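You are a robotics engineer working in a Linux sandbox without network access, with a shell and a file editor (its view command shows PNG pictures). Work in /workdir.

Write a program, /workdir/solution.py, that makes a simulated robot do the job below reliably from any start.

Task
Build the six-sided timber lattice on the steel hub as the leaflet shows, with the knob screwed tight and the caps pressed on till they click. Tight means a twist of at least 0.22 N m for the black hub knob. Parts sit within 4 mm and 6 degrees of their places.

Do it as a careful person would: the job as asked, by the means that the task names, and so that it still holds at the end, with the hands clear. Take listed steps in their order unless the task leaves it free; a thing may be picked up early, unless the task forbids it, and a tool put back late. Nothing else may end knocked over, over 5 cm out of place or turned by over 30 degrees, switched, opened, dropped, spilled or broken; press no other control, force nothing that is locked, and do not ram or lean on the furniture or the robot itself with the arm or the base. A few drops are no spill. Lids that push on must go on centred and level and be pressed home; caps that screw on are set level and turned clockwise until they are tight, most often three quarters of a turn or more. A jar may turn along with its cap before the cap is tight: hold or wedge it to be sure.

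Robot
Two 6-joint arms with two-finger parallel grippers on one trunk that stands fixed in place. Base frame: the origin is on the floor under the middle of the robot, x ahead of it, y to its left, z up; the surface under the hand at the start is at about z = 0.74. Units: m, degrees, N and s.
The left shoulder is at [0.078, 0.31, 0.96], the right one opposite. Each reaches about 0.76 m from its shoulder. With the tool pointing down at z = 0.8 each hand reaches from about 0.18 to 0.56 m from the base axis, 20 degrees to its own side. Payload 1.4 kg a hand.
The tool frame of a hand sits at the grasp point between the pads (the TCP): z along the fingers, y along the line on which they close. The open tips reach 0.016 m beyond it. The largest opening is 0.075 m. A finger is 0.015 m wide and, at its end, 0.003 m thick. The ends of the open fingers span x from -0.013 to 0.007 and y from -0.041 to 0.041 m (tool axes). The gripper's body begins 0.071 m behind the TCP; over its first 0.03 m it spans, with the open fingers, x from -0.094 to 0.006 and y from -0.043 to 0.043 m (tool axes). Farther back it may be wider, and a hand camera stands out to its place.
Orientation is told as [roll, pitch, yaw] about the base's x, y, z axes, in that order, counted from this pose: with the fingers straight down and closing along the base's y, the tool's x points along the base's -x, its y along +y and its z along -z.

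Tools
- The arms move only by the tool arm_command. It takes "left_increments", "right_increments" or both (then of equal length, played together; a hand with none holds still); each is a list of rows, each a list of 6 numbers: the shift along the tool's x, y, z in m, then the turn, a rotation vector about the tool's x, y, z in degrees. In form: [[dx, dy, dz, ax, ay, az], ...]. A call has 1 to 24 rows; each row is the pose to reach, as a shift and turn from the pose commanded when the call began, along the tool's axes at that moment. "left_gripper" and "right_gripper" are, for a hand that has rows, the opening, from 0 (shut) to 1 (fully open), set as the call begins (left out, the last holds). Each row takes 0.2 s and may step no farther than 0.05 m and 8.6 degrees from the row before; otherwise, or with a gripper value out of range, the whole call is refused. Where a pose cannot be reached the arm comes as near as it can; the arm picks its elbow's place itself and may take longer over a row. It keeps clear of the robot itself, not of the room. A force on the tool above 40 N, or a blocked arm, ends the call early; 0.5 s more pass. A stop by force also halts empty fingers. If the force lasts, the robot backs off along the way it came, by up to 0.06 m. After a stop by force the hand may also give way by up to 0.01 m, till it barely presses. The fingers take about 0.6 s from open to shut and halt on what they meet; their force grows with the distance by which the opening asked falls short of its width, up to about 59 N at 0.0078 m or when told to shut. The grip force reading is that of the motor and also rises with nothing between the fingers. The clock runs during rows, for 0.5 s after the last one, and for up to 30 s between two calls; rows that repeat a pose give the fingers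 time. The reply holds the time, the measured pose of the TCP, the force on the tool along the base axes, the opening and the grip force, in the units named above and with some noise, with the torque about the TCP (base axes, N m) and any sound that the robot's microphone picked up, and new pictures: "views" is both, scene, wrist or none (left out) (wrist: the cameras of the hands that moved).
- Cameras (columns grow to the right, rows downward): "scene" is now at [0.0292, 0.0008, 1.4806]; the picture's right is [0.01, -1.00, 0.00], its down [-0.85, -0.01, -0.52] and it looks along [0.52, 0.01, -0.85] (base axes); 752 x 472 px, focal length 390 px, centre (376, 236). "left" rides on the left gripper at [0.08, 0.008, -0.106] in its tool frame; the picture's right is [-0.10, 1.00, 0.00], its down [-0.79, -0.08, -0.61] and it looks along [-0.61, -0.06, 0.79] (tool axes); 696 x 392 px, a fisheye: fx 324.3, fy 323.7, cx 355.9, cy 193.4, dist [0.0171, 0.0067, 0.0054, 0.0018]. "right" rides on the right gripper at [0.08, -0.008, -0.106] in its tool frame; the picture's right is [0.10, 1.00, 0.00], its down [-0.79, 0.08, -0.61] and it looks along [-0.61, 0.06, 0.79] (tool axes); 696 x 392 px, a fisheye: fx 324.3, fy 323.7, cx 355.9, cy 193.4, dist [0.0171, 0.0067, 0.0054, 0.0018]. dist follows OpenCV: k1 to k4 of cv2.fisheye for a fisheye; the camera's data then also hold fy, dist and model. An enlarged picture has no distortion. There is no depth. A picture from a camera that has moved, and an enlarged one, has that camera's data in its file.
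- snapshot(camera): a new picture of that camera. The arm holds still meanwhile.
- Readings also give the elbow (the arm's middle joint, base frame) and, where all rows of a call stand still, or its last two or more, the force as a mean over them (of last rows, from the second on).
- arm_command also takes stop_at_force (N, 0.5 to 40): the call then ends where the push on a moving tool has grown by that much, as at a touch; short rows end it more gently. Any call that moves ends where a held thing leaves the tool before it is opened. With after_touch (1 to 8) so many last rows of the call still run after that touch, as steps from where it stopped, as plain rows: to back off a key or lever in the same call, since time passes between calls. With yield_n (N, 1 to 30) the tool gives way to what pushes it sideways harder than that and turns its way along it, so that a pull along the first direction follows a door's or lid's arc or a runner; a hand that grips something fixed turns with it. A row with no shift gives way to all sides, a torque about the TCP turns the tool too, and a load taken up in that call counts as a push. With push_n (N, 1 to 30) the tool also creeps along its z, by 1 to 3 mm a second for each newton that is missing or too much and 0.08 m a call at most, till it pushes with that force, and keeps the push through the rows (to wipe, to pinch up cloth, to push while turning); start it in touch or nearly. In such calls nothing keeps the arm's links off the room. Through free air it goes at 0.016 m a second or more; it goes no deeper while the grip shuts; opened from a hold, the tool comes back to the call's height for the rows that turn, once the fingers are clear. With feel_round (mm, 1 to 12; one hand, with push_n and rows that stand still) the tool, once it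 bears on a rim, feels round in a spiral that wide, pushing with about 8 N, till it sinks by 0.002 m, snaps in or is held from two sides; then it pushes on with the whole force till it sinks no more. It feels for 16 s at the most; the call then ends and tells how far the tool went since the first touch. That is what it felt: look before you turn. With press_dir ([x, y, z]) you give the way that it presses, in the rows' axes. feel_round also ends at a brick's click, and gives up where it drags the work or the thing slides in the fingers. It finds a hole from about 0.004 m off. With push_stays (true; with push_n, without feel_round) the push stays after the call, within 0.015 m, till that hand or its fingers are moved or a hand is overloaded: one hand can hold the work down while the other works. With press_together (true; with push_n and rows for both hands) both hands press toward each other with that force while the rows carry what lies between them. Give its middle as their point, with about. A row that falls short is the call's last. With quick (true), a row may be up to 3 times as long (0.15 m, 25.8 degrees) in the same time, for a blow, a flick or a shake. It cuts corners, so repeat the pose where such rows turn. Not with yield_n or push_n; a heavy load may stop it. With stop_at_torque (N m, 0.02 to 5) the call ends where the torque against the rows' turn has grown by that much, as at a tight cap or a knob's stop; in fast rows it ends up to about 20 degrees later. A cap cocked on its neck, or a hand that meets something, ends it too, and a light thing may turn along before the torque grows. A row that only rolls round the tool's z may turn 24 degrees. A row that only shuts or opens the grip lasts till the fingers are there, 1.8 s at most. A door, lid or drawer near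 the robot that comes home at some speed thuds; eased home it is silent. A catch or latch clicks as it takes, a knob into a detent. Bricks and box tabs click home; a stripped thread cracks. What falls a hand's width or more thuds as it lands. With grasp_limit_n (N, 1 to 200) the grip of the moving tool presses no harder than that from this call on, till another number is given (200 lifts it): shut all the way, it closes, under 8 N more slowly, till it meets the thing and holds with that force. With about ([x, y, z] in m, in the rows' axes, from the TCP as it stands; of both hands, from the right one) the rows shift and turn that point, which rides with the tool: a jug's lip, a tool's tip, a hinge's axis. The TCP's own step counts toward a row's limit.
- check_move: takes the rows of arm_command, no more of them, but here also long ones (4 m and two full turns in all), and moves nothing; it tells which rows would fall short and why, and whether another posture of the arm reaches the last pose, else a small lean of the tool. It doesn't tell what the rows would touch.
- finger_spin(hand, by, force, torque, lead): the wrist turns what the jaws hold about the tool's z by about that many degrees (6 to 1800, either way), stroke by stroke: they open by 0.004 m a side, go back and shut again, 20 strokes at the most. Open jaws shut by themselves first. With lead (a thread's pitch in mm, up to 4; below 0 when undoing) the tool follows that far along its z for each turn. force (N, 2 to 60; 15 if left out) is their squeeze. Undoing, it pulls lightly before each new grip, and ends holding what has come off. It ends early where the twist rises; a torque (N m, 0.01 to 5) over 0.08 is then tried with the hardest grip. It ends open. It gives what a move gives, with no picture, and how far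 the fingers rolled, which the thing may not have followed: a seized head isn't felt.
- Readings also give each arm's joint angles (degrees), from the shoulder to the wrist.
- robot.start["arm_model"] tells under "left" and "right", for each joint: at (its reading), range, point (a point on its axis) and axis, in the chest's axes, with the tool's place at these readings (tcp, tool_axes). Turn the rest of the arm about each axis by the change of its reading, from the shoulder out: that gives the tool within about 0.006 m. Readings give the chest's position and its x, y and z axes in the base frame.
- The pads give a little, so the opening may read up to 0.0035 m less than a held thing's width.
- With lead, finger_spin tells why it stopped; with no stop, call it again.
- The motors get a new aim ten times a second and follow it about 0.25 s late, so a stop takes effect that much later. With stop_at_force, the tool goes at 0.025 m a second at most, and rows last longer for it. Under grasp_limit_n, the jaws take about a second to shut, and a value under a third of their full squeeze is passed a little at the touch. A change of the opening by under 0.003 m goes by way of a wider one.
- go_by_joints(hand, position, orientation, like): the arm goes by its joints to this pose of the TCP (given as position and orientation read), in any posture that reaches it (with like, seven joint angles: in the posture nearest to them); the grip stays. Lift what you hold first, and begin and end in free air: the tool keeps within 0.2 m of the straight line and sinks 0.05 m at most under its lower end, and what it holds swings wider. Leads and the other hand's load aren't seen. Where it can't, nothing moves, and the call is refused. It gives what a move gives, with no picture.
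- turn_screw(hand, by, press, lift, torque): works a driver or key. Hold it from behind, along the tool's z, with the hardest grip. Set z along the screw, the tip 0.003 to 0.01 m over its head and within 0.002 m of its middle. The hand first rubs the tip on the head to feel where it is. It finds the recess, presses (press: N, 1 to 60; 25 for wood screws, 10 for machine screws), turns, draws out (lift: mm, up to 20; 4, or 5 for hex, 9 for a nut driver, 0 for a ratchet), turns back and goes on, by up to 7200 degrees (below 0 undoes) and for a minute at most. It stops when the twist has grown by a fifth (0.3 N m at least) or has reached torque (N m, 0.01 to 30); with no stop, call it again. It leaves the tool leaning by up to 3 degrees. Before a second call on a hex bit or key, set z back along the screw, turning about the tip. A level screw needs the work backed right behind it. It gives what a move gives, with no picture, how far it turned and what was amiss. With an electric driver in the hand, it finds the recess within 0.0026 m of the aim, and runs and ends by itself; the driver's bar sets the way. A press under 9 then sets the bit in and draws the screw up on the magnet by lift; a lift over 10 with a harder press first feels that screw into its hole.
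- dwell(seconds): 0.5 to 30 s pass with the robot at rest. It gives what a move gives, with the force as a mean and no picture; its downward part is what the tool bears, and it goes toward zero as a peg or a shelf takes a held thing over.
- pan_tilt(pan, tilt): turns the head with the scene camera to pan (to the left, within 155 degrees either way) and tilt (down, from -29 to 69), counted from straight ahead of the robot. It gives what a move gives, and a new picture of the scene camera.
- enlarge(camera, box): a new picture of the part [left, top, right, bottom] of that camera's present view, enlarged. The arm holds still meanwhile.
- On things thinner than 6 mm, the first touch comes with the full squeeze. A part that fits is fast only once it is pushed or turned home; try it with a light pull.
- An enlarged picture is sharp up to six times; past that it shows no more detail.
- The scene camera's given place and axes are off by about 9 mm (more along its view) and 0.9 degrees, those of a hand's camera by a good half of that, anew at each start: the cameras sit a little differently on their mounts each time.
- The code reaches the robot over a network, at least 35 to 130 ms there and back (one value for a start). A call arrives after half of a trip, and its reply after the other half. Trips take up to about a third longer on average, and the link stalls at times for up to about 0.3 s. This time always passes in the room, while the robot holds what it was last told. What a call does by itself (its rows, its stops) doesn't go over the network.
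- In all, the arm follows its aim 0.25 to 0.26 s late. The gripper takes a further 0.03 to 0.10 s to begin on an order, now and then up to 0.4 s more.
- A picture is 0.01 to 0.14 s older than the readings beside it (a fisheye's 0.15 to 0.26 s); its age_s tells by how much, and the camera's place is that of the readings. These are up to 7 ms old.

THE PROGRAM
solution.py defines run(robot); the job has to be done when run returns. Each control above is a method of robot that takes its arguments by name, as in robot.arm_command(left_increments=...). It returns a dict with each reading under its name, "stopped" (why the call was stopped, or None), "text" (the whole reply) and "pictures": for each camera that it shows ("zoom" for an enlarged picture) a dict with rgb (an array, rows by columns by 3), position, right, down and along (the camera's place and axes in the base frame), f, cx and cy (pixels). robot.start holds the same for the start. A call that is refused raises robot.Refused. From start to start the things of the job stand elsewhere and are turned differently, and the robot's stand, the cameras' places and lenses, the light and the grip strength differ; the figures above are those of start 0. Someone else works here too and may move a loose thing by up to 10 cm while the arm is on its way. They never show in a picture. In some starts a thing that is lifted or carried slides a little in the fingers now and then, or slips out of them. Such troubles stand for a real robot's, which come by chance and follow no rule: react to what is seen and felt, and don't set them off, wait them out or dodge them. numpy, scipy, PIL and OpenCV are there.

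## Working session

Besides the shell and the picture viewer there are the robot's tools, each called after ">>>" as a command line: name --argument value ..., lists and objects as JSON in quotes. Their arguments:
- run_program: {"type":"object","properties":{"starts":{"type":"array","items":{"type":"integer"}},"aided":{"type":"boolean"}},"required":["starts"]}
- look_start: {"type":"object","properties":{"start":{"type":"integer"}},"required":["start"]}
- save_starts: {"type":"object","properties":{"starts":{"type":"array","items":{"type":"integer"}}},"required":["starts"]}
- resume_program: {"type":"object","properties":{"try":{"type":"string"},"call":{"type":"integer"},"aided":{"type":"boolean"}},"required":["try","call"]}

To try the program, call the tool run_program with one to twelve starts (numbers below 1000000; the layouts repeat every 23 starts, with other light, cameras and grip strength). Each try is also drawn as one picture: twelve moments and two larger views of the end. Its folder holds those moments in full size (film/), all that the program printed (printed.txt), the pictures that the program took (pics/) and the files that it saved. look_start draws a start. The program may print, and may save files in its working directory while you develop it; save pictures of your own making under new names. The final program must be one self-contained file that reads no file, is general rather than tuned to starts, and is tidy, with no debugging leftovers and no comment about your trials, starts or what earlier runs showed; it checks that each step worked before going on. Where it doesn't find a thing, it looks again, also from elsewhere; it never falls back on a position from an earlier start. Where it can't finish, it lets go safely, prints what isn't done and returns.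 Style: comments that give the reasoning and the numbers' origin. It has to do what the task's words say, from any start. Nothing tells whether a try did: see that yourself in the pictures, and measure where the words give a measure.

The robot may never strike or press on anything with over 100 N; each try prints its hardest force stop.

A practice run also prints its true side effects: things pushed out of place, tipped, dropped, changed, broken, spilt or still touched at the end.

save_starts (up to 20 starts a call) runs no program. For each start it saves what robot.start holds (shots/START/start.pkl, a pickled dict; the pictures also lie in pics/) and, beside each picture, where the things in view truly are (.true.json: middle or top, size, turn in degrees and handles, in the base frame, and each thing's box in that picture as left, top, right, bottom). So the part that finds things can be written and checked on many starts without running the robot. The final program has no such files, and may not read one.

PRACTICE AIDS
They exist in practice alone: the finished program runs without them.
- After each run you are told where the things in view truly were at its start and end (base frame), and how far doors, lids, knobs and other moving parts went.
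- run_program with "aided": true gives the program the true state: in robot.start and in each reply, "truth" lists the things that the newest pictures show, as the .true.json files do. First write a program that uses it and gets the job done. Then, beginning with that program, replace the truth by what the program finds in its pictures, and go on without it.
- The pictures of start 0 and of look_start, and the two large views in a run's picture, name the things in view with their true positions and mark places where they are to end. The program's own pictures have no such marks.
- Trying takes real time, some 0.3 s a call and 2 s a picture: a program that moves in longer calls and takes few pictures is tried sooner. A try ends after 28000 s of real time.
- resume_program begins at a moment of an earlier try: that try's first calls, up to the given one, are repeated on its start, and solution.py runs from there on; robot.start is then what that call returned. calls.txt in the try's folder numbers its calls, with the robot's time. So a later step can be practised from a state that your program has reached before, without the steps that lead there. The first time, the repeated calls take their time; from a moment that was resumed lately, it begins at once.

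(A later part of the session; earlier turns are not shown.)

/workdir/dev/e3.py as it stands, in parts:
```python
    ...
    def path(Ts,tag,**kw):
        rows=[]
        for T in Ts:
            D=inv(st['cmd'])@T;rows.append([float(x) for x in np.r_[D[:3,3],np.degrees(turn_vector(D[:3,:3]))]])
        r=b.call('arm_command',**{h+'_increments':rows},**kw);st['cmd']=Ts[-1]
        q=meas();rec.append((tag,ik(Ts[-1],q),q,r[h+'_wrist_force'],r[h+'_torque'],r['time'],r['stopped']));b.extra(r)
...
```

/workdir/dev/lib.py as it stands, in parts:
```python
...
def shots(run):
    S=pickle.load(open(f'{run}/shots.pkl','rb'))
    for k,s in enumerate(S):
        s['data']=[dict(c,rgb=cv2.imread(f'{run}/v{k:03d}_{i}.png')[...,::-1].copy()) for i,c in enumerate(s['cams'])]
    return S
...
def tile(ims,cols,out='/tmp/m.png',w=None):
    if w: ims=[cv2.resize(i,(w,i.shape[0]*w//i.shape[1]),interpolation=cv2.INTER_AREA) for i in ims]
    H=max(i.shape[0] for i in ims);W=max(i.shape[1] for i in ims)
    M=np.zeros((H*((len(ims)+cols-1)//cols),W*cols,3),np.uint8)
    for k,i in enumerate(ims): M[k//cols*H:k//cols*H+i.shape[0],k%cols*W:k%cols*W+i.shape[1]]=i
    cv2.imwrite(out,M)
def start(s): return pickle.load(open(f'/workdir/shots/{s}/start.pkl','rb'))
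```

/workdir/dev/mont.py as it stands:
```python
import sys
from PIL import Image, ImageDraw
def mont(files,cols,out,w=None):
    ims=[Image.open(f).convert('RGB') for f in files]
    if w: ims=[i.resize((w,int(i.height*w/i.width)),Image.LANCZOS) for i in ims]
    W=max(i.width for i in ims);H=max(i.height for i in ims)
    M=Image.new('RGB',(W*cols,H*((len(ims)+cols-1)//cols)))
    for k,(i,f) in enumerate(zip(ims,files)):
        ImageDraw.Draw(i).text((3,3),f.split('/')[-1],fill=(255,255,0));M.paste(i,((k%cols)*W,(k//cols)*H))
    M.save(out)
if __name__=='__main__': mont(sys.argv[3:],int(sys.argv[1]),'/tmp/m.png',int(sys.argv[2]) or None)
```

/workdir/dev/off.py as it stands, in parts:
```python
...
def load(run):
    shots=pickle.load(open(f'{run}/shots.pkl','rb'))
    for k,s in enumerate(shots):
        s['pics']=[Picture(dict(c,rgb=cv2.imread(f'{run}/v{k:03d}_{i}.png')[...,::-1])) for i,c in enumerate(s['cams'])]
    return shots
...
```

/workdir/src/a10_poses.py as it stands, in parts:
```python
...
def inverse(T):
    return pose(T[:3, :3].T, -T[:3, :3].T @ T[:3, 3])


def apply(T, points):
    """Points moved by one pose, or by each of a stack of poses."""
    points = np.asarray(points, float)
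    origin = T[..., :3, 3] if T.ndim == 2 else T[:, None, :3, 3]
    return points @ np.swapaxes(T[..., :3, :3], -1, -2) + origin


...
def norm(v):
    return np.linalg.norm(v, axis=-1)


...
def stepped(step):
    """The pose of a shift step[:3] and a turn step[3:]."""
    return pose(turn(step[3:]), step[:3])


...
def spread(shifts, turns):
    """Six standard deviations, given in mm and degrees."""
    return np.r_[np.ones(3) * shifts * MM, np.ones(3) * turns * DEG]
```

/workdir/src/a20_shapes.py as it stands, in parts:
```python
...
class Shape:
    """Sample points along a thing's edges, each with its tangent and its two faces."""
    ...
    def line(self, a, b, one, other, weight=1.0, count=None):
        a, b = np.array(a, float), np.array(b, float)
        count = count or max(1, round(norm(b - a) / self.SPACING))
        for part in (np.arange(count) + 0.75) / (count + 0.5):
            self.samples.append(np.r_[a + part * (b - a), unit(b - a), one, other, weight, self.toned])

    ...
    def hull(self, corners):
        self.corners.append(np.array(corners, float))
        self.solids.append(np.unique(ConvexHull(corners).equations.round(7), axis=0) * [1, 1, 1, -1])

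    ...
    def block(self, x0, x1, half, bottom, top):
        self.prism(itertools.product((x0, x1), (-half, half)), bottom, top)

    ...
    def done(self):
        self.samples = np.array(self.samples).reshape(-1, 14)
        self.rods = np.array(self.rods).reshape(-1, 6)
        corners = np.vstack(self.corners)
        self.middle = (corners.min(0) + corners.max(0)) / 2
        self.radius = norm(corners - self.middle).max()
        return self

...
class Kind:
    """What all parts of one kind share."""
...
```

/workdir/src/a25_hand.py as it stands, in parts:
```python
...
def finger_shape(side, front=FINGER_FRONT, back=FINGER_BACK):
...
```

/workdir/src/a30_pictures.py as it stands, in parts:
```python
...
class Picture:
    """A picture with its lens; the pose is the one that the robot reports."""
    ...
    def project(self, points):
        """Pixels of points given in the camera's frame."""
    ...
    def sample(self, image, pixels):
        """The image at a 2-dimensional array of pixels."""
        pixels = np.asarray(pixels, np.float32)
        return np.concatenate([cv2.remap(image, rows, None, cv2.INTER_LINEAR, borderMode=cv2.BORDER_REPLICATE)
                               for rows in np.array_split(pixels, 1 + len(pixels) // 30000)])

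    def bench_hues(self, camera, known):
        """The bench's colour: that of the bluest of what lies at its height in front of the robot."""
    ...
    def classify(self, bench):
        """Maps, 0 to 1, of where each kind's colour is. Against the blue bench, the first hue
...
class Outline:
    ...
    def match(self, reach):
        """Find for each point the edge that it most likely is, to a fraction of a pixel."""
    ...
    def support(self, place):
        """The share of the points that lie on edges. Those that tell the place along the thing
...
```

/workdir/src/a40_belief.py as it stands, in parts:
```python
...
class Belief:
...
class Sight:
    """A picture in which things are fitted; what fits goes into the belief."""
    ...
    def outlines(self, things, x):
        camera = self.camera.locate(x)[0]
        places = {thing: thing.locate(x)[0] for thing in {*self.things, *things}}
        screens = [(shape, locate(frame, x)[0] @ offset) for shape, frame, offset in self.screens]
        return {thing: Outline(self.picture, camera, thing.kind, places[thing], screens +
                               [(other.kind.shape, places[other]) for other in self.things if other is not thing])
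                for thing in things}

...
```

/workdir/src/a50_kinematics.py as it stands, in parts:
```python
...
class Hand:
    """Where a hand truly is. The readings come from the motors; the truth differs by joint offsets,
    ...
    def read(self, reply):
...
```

View /workdir/start0/pics/000_scene.png

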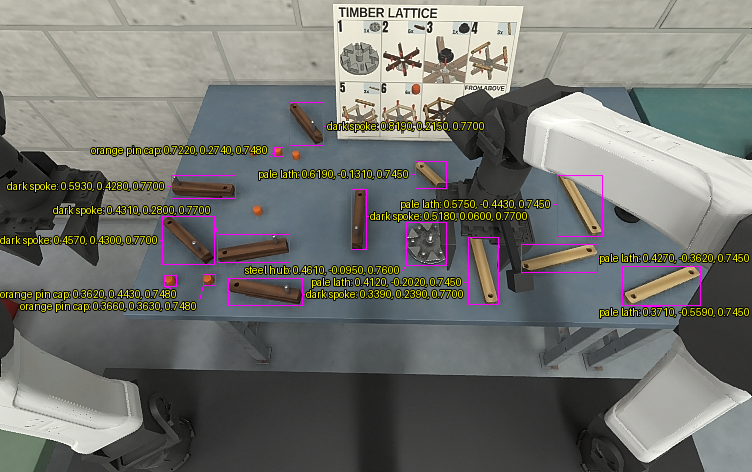

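```bash
cd /workdir && ls pics shots shots/0 shots/0/pics runs/008_start0 runs/007_start1; cat dev/e5.py; cat dev/e4.py; python3 -c "
import json;d=json.load(open('shots/0/pics/000_scene.true.json'));print(json.dumps(d)[:1500])"
```

```text
pics:

runs/007_start1:
calls.txt
film
film.png
log.pkl
pics
printed.txt
shots.pkl
solution.py
v000_0.png
v000_1.png
v001_0.png
v001_1.png
v002_0.png
v002_1.png
v003_0.png
v003_1.png
v004_0.png
v004_1.png
v005_0.png
v005_1.png
v006_0.png
v006_1.png
v007_0.png
v007_1.png
v008_0.png
v009_0.png
v009_1.png

runs/008_start0:
calls.txt
film
film.png
log.pkl
pics
printed.txt
probe.pkl
shots.pkl
solution.py
v000_0.png
v000_1.png
v001_0.png
v001_1.png
v002_0.png
v002_1.png
v003_0.png
v003_1.png
v004_0.png
v004_1.png
v004_2.png
v004_3.png
v004_4.png
v004_5.png
v004_6.png

shots:
0
1
10
11
2
3
4
5
6
7
8
9

shots/0:
pics
start.pkl

shots/0/pics:
000_left.json
000_left.png
000_left.true.json
000_right.json
000_right.png
000_right.true.json
000_scene.json
000_scene.png
000_scene.true.json
def run(robot):
    import re
    b=Bot(robot);t0=time.time();rng=np.random.default_rng(int(abs(robot.start['pictures']['scene']['f'])*100));probe=[]
    def gbj(h,T):
        o=Ro.from_matrix(T[:3,:3]@R_DOWN).as_euler('xyz',degrees=True)
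        try: r=b.call('go_by_joints',hand=h,position=list(map(float,T[:3,3])),orientation=list(map(float,o)));b.extra(r);return True
        except robot.Refused as e: print('refused',e);return False
    try:
        for h,s in(('left',1),('right',-1)):
            for g,T in((1,tool([.36,s*.3,.93],0)),(.4,tool([.40,s*.12,.88],-s*60,-10))):
                gbj(h,T)
                b.call('arm_command',**{h+'_increments':[[0]*6]*4,h+'_gripper':g})
                shoot(b,h,[(206,110,506,380)],'f%.2f'%g)
            base=tool([.36,s*.3,.85],0);gbj(h,base)
            for i in range(30):
                y=s*rng.uniform(-.15,.6);z=rng.choice([.757,.77,.8,.85,.9]);az=np.degrees(np.arctan2(y-s*.3,.2))
                yaw=az+rng.uniform(-95,95);pitch=rng.choice([0,0,rng.uniform(-35,25)]);rows=[];Ts=[]
                for x in np.arange(.38,.07,-.02):
                    Ts.append(tool([x,y,z],yaw,pitch));D=inv(base)@Ts[-1];rows.append([float(a) for a in np.r_[D[:3,3],Ro.from_matrix(D[:3,:3]).as_rotvec(degrees=True)]])
                try: probe.append((h,Ts,b.call('check_move',**{h+'_increments':rows})['text']))
                except robot.Refused as e: pass
            gbj(h,tool([.12,s*.58,1.0],s*60))
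        p=b.call('pan_tilt',pan=0,tilt=58)['pictures']['scene']
        d=np.array([.15,0,.74])-p['position'];r1=int(p['cy']+p['f']*(d@p['down'])/(d@p['along']))
        shoot(b,'scene',[(x,y,x+252,y+158) for y in(r1-314,r1-158) for x in(0,250,500)],'park')
    finally: b.save();pickle.dump(probe,open('probe.pkl','wb'));print('wall',time.time()-t0)
def run(robot):
    b=Bot(robot);t0=time.time();print('wall',t0)
    def gbj(h,T):
        o=Ro.from_matrix(T[:3,:3]@R_DOWN).as_euler('xyz',degrees=True)
        try: r=b.call('go_by_joints',hand=h,position=list(map(float,T[:3,3])),orientation=list(map(float,o)));b.extra(r);return True
        except robot.Refused as e: print('refused',e);return False
    try:
        # fingers at several openings
        for h,s in(('left',1),('right',-1)):
            gbj(h,tool([.36,s*.3,.95],0))
            for g in(1,.62,.3,0):
                b.call('arm_command',**{h+'_increments':[[0]*6]*4,h+'_gripper':g})
                shoot(b,h,[(206,110,506,380)],'f%.2f'%g)
            b.grip(h,.5);gbj(h,tool([.12,s*.58,1.0],s*60))
        b.call('pan_tilt',pan=0,tilt=58);shoot(b,'scene',[],'park')
        if robot.start['left_position'][0]>0 and len(robot.start.get('truth',[]))and abs(truth(robot.start,'hub')[0]['centre'][0]-.37)<.002:
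            v=np.array([.53,0,-.848]);z=np.array([0,-1.,0])
            for tag,x in(('side',np.cross(v,z)),('side2',-np.cross(v,z)),('front',-v)):
                if gbj('left',pose(np.c_[x,np.cross(z,x),z],[.33,-.08,1.0])): shoot(b,'scene',[(226,140,506,330)],tag)
            gbj('left',tool([.36,.3,.95],0))
            # where the robot's own body is in the way
            for y in(0.1,.3,.45):
              for yaw,pitch in((0,0),(-70,0),(0,-30)):
                base=tool([.36,.3,.95],0);rows=[]
                for x in np.arange(.36,.07,-.02):
                    D=inv(base)@tool([x,y,.77],yaw+np.degrees(np.arctan2(y-.3,.2))*.5,pitch);rows.append([float(a) for a in np.r_[D[:3,3],Ro.from_matrix(D[:3,:3]).as_rotvec(degrees=True)]])
                r=b.call('check_move',left_increments=rows);print(y,yaw,pitch,r['text'][:330])
            # push the hub 9 cm
            b.grip('left',0);gbj('left',tool([.44,.15,.86],-20));b.goto('left',tool([.44,.15,.755],-20),n=1)
            b.goto('left',tool([.34,.05,.757],-20),n=2,step=.01);b.brief('left');b.move('left',tool([.34,.1,.95],-20))
    finally: b.save();print('wall',time.time(),time.time()-t0)
{"time_s": 0.0, "things": [{"name": "steel hub", "centre": [0.461, -0.095, 0.76], "size": [0.1, 0.1, 0.041], "yaw": -84.0, "tilt": 0, "foot_top_z": [0.74, 0.781], "box": [406, 222, 446, 265]}, {"name": "dark spoke", "centre": [0.339, 0.239, 0.77], "size": [0.142, 0.022, 0.06], "yaw": -99.0, "tilt": 0, "foot_top_z": [0.74, 0.799], "box": [228, 278, 302, 305]}, {"name": "dark spoke", "centre": [0.431, 0.28, 0.77], "size": [0.142, 0.022, 0.06], "yaw": -78.0, "tilt": 0, "foot_top_z": [0.74, 0.799], "box": [217, 234, 289, 262]}, {"name": "dark spoke", "centre": [0.593, 0.428, 0.77], "size": [0.142, 0.022, 0.06], "yaw": 87.0, "tilt": 0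, "foot_top_z": [0.74, 0.799], "box": [171, 175, 235, 198]}, {"name": "dark spoke", "centre": [0.518, 0.06, 0.77], "size": [0.142, 0.022, 0.06], "yaw": 179.0, "tilt": 0, "foot_top_z": [0.74, 0.799], "box": [351, 189, 366, 249]}, {"name": "dark spoke", "centre": [0.819, 0.215, 0.77], "size": [0.142, 0.022, 0.06], "yaw": -145.0, "tilt": 0, "foot_top_z": [0.74, 0.799], "box": [289, 102, 323, 145]}, {"name": "dark spoke", "centre": [0.457, 0.43, 0.77], "size": [0.142, 0.022, 0.06], "yaw": -129.0, "tilt": 0, "foot_top_z": [0.74, 0.799], "box": [162, 216, 214, 264]}, {"name": "pale lath", "centre": [0.427, -0.362, 0.745], "size": [0.173, 0.024, 0.011], "yaw": -74.0, "tilt": 0, "foot_top_z": [0.74, 0.751], "box": [521, 244, 597, 272]}, {"name": "pale lath", "centre": [0.672, -0.326, 0.745], "size": [0.173, 0.024, 0.011], "yaw": -44.0, "tilt": 0, "foot_top_z"
```

```bash
cd /workdir && ls runs/002_start1/pics runs/003_start0/pics runs/004_start1/pics | head -80; cat runs/002_start1/calls.txt | head -40; cat runs/008_start0/printed.txt | head
```

```text
runs/002_start1/pics:
000_left.json
000_left.png
000_right.json
000_right.png
000_scene.json
000_scene.png

runs/003_start0/pics:
000_left.json
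000_left.png
000_right.json
000_right.png
000_scene.json
000_scene.png
001_right.json
001_right.png
001_scene.json
001_scene.png
002_scene.json
002_scene.png
003_zoom.json
003_zoom.png
004_zoom.json
004_zoom.png
005_zoom.json
005_zoom.png
006_zoom.json
006_zoom.png
007_zoom.json
007_zoom.png
008_scene.json
008_scene.png
009_zoom.json
009_zoom.png
010_zoom.json
010_zoom.png
011_zoom.json
011_zoom.png
012_zoom.json
012_zoom.png
013_zoom.json
013_zoom.png

runs/004_start1/pics:
000_left.json
000_left.png
000_right.json
000_right.png
000_scene.json
000_scene.png
002_scene.json
002_scene.png
006_left.json
006_left.png
007_zoom.json
007_zoom.png
012_left.json
012_left.png
013_zoom.json
013_zoom.png
018_left.json
018_left.png
019_zoom.json
019_zoom.png
024_left.json
024_left.png
025_zoom.json
025_zoom.png
029_left.json
029_left.png
030_zoom.json
030_zoom.png
076_left.json
076_left.png
079_left.json
079_left.png
082_left.json
082_left.png
083_left.json
wall 85.22975063323975cat: runs/002_start1/calls.txt: No such file or directory
```

```bash
cd /workdir && python3 dev/mont.py 3 520 runs/003_start0/pics/00[3-7]_zoom.png runs/003_start0/pics/009_zoom.png
```

```text
(no output)
```

View /tmp/m.png

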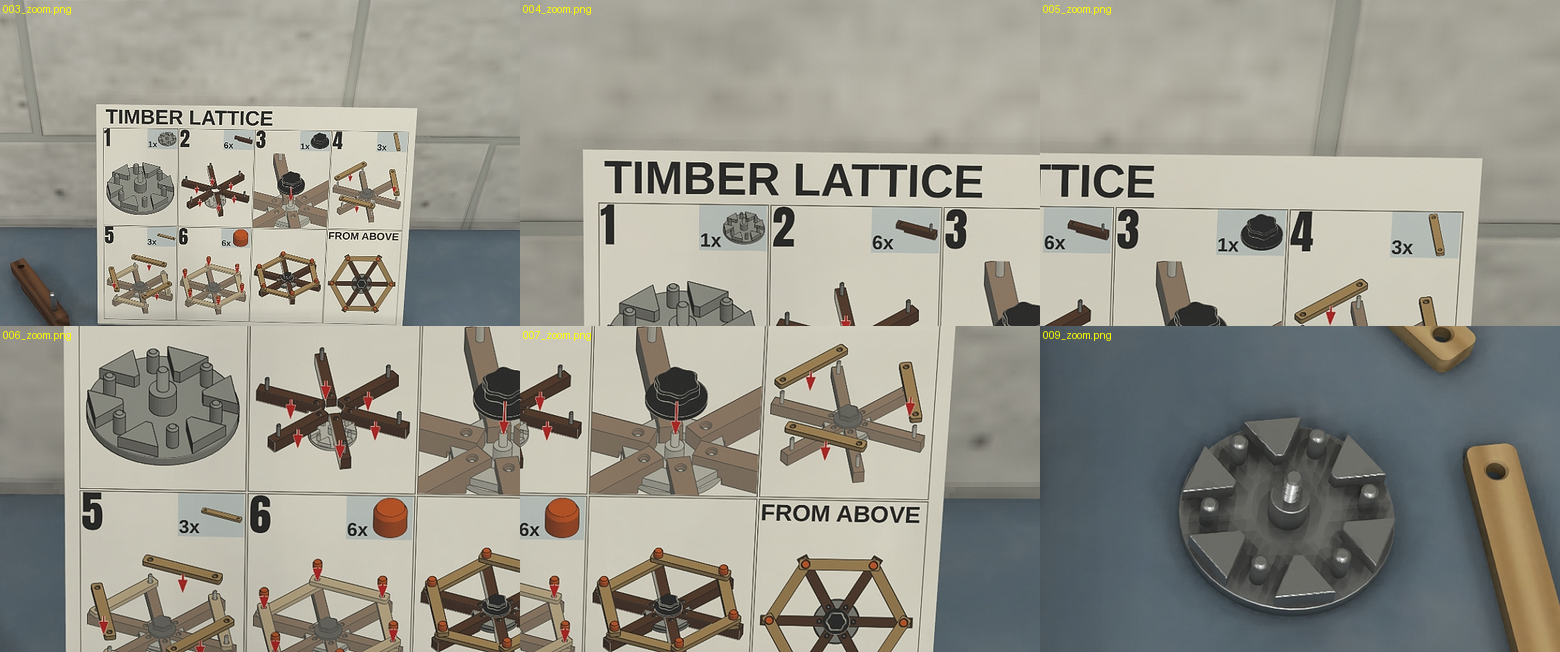

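```bash
cd /workdir && python3 - <<'E'
import cv2,numpy as np
ims=[]
for f in ['runs/007_start1/v000_1.png','runs/007_start1/v002_1.png','runs/007_start1/v003_1.png']:
    im=cv2.imread(f);print(im.shape)
    im=(255*(im/255.)**.55).astype(np.uint8);ims.append(im)
cv2.imwrite('/tmp/m.png',np.hstack([cv2.resize(i,(560,i.shape[0]*560//i.shape[1])) for i in ims]))
E
```

```text
(696, 696, 3)
(696, 696, 3)
(696, 696, 3)
```

View /tmp/m.png

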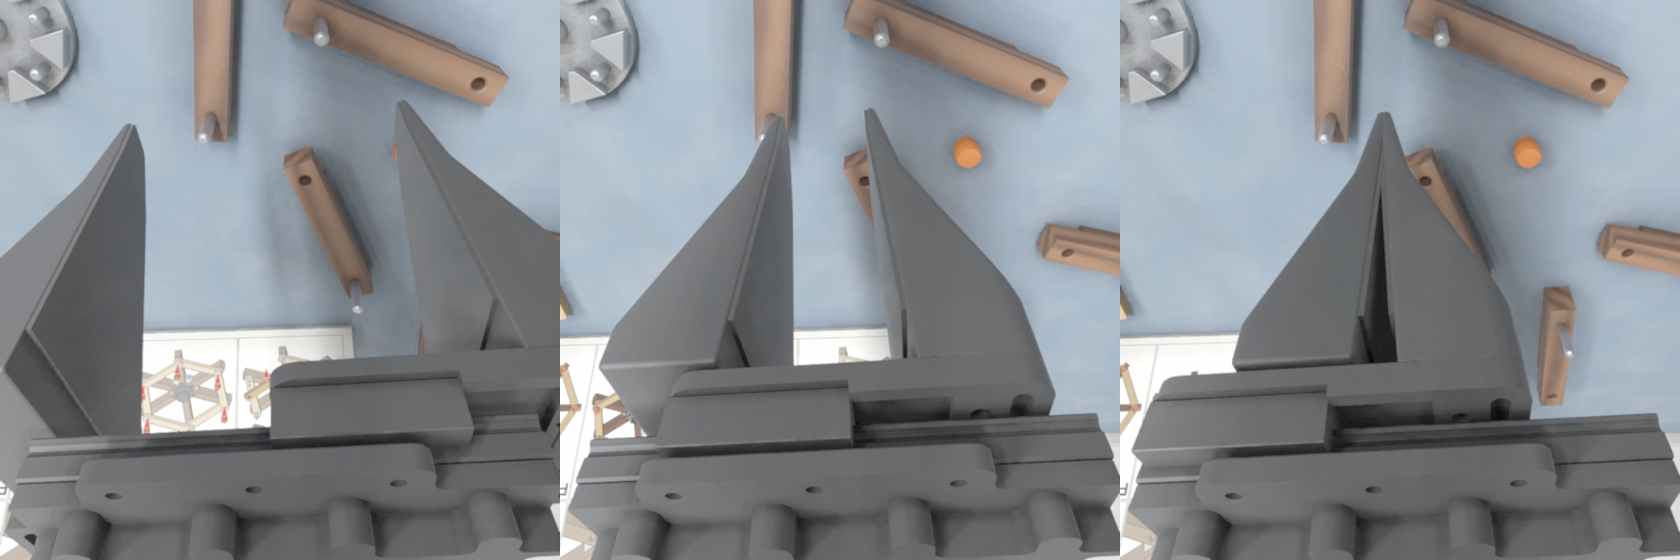

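```bash
cd /workdir/dev && cat > t_fing2.py <<'E'
from lib import *
from scipy.optimize import least_squares
import scipy.sparse as sp
front=np.array([(6.5,2.2,16),(6.5,4.2,0),(6.5,6.5,-14),(6.5,13,-29),(6.5,20,-45)])*MM
back=np.array([(-7,0,16),(-16,0,8),(-26,0,0),(-44,1,-15),(-62,2,-29)])*MM
if os.path.exists('fing.pkl'): front,back=pickle.load(open('fing.pkl','rb'))
sets=[]
for s in range(12):
    st=start(s);S=shots(f'../runs/008_start{s}')
    for h,ks in(('left',(0,1)),('right',(2,3))): sets.append((st,h,[(S[k]['last'],d) for k in ks for d in S[k]['data']]))
for s in(1,2,4):
    st=start(s);S=shots(f'../runs/007_start{s}')
    for h,ks in(('left',(0,1,2)),('right',(4,5,6))): sets.append((st,h,[(S[k]['last'],S[k]['data'][1]) for k in ks]))
def segs(front,back):
    tip=front[0]*(1,0,1)
    return np.array(list(zip(front,front[1:]))+list(zip(back,back[1:]))+[(tip,front[0]),(tip,back[0])])
class Cam:
    pass
for it in range(4):
    for K,side in zip(FINGERS,(-1,1)): K.shape=finger_shape(side,front,back)
    obs=[];m0=[];qual=[]
    for n,(st,h,views) in enumerate(sets):
        B=Belief();H=Hand(B,st,h);pics=[]
        for last,d in views:
            H.read(last);p=Picture(d);H.bench=p.bench_hues(p.pose,H.bench);p.classify(H.bench)
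            sg=Sight(p,H.camera,H.fingers,[(PALM,H,np.eye(4))]);sg.GOOD=.0
            sg.fit(H.fingers);pics.append((p,last))
        m0.append(B.x[H.camera.index].copy());q=[]
        for p,last in pics:
            H.read(last);sg=Sight(p,H.camera,H.fingers,[(PALM,H,np.eye(4))])
            for (f,o),side in zip(sg.outlines(H.fingers,B.x).items(),(-1,1)):
                if len(o)<10: continue
                o.match(4 if it<2 else 3);q.append(o.support(f.pose))
                S_=segs(front,back);P=o.point*(1,side,1)
                t=np.clip(((P[:,None]-S_[:,0])*(S_[:,1]-S_[:,0])).sum(2)/((S_[:,1]-S_[:,0])**2).sum(1),0,1)
                dd=norm(P[:,None]-S_[:,0]-t[...,None]*(S_[:,1]-S_[:,0]));k=dd.argmin(1);t=t[np.arange(len(k)),k]
                obs.append((n,H.camera.anchor,p.project,side,H.opening,k,t,o.target,o.normal,np.sqrt(o.trust),o.scale))
            p.colour=p.hues=p.tones=None
        qual.append(np.mean(q))
    def unpack(v):
        f=front.copy();b=back.copy()
        f[:,:2]+=v[:10].reshape(5,2)*MM;b[:,:2]+=v[10:20].reshape(5,2)*MM;b[0,2]=f[0,2]=16*MM
        return f,b,v[20:].reshape(-1,6)*spread(4,.4)
    def res(v):
        f,b,m=unpack(v);S_=segs(f,b);out=[]
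        for n,anc,proj,side,op,k,t,tg,nr,w,sc in obs:
            P=(S_[k,0]+t[:,None]*(S_[k,1]-S_[k,0]))*(1,side,1)+(0,side*op/2,0)
            r=((proj(apply(inverse(anc@stepped(m[n])),P))-tg)*nr).sum(1)
            r=r/np.sqrt(1+(r/1.)**2)
            out.append(w*r)
        out+=[v[20:],(f[:,0]-6.5*MM)/MM*np.array([5,1,1,1,1]),(b[:2,1])/MM*3,(b[:,0]-np.array([-7,-16,-26,-44,-62])*MM)/MM*.3]
        return np.concatenate(out)
    v0=np.r_[np.zeros(20),(np.array(m0)/spread(4,.4)).ravel()]
    N=len(res(v0));Sp=sp.lil_matrix((N,len(v0)),dtype=bool);i=0
    for o in obs: Sp[i:i+len(o[5]),:20]=True;Sp[i:i+len(o[5]),20+6*o[0]:26+6*o[0]]=True;i+=len(o[5])
    for j in range(len(v0)-20): Sp[i+j,20+j]=True
    Sp[i+len(v0)-20:,:20]=True
    r=least_squares(res,v0,jac_sparsity=Sp,max_nfev=25,x_scale='jac')
    front,back,m=unpack(r.x);pickle.dump((front,back),open('fing.pkl','wb'))
    print(it,'q',np.round(np.percentile(qual,[0,25,50,100]),2),'rms',np.sqrt((r.fun[:i]**2).mean()).round(3),'mount mean',(m.mean(0)/spread(1,1)).round(2),'sd',(m.std(0)/spread(1,1)).round(2))
print((front/MM).round(2).tolist(),(back/MM).round(2).tolist())
print((m/spread(1,1)).round(1)[[2,3,4,5,8,9,24,25,26,27,28,29]])
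E
time python3 t_fing2.py
```

```text
0 q [0.29 0.33 0.36 0.54] rms 0.3 mount mean [-0.91 -0.25 -1.9   0.06  0.03 -0.  ] sd [3.16 2.98 5.24 0.28 0.36 0.3 ]
1 q [0.84 0.86 0.88 0.92] rms 0.288 mount mean [-0.9  -0.35 -1.9   0.04  0.02 -0.01] sd [3.2  3.03 5.38 0.26 0.37 0.31]
2 q [0.83 0.86 0.88 0.93] rms 0.28 mount mean [-0.9  -0.36 -1.9   0.04  0.02 -0.01] sd [3.2  3.03 5.38 0.26 0.37 0.31]
3 q [0.57 0.86 0.87 0.93] rms 0.28 mount mean [-0.91 -0.36 -1.89  0.04  0.02 -0.01] sd [3.19 3.03 5.38 0.26 0.37 0.31]
[[6.3, 2.86, 16.0], [6.36, 5.57, 0.0], [7.3, 7.72, -14.0], [6.64, 14.77, -29.0], [6.87, 21.2, -45.0]] [[-4.84, 0.11, 16.0], [-11.79, 0.02, 8.0], [-19.47, 0.17, 0.0], [-44.0, 0.9, -15.0], [-62.0, -5.85, -29.0]]
[[ 2.   0.4 -1.6 -0.1  0.5  0.1]
 [-5.9 -4.6 -3.9  0.1  0.2 -0.1]
 [-1.9 -1.  -6.5 -0.1  0.2 -0.3]
 [ 1.9 -1.3 -8.5 -0.1 -0.7  0.5]
 [ 2.2 -3.9  6.3 -0.3 -0.2 -0.4]
 [-2.4 -1.1  1.  -0.2  0.1 -0.6]
 [ 2.   0.5 -1.6 -0.1  0.5  0.1]
 [-6.1 -4.6 -4.   0.1  0.2 -0.1]
 [-2.  -1.  -6.7 -0.1  0.2 -0.3]
 [ 1.8 -1.5 -8.4 -0.2 -0.7  0.5]
 [ 2.2 -3.8  6.3 -0.2 -0.2 -0.5]
 [-2.5 -1.2  0.9 -0.2  0.2 -0.6]]
real	2m42.115s
user	3m45.153s
sys	0m8.984s
```

```bash
cd /workdir && cat > src/a25_hand.py <<'E'

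# The hand, in its tool frame, from pictures of it and from the data sheet. A finger is a
# triangular plate, upright in front and slanting away behind; y counts from its pad.
FINGER_FRONT = MM * np.array([(6.3, 2.9, 16), (6.4, 5.6, 0), (7.3, 7.7, -14), (6.6, 14.8, -29), (6.9, 21.2, -45)])
FINGER_BACK = MM * np.array([(-4.8, 0.1, 16), (-11.8, 0, 8), (-19.5, 0.2, 0), (-44, 0.9, -15)])
FINGER_TIP = 16 * MM
FULL_OPENING = 75 * MM


def finger_shape(side):
    shape, mirror = Shape(), np.array([1, side, 1])
    front, back = FINGER_FRONT * mirror, FINGER_BACK * mirror
    tip = front[0] * (1, 0, 1)
    for edge, other in ((front, side * Y - X), (back, 2 * side * Y - X)):
        for a, b in zip(edge, edge[1:]):
            shape.line(a, b, X, other)
    shape.line(tip, front[0], X, UP, 3, 3)
    shape.line(tip, back[0], -side * Y, UP)
    root = MM * mirror * np.array([(6.5, 0, -70), (6.5, 23.5, -52), (6.5, 23.5, -70), (-94, 0, -48), (-94, 23.5, -70)])
    shape.hull(np.vstack([tip, front[:3], back[:3], front[2] * (1, 0, 1)]))
    shape.hull(np.vstack([front[2:], back[2:], front[2] * (1, 0, 1), root]))
    return shape.done()


def palm_shape():
    shape = Shape()
    shape.block(-94 * MM, 8 * MM, 60 * MM, -100 * MM, -58 * MM)
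    return shape.done()


FINGERS = [Kind("finger", 2, finger_shape(side), 0, np.zeros(3), np.zeros(3)) for side in (-1, 1)]
PALM = palm_shape()
E
cd dev && cat > t_tone.py <<'E'
from lib import *
ims=[]
for s in (0,2,5,7,9,11):
    S=shots(f'../runs/008_start{s}');d=S[4]['data'][0];p=Picture(d);b=p.bench_hues(p.pose,None);p.classify(b)
    x,y=np.meshgrid(np.arange(1.05,.05,-.004),np.arange(.95,-.95,-.004),indexing='ij')
    pix=p.project(apply(inverse(p.pose),np.c_[x.ravel(),y.ravel(),0*x.ravel()+TABLE])).reshape(*x.shape,2)
    top=p.sample(p.colour,pix)[...,::-1].astype(np.uint8);t=p.tones
    light=p.hues[...,2]-b[2]
    v=np.dstack([t['bench']*.7+t['knob'],t['lath']*.8+t['hub']*.4+t['cap']*.5,t['spoke']*.6+t['lath']*.8+t['cap']+t['knob']*.5]).clip(0,1)*255
    v[light>.65]=255
    ims.append(np.hstack([top,p.sample(v.astype(np.float32),pix).astype(np.uint8)]))
tile(ims,2)
E
python3 t_tone.py
```

```text
(no output)
```

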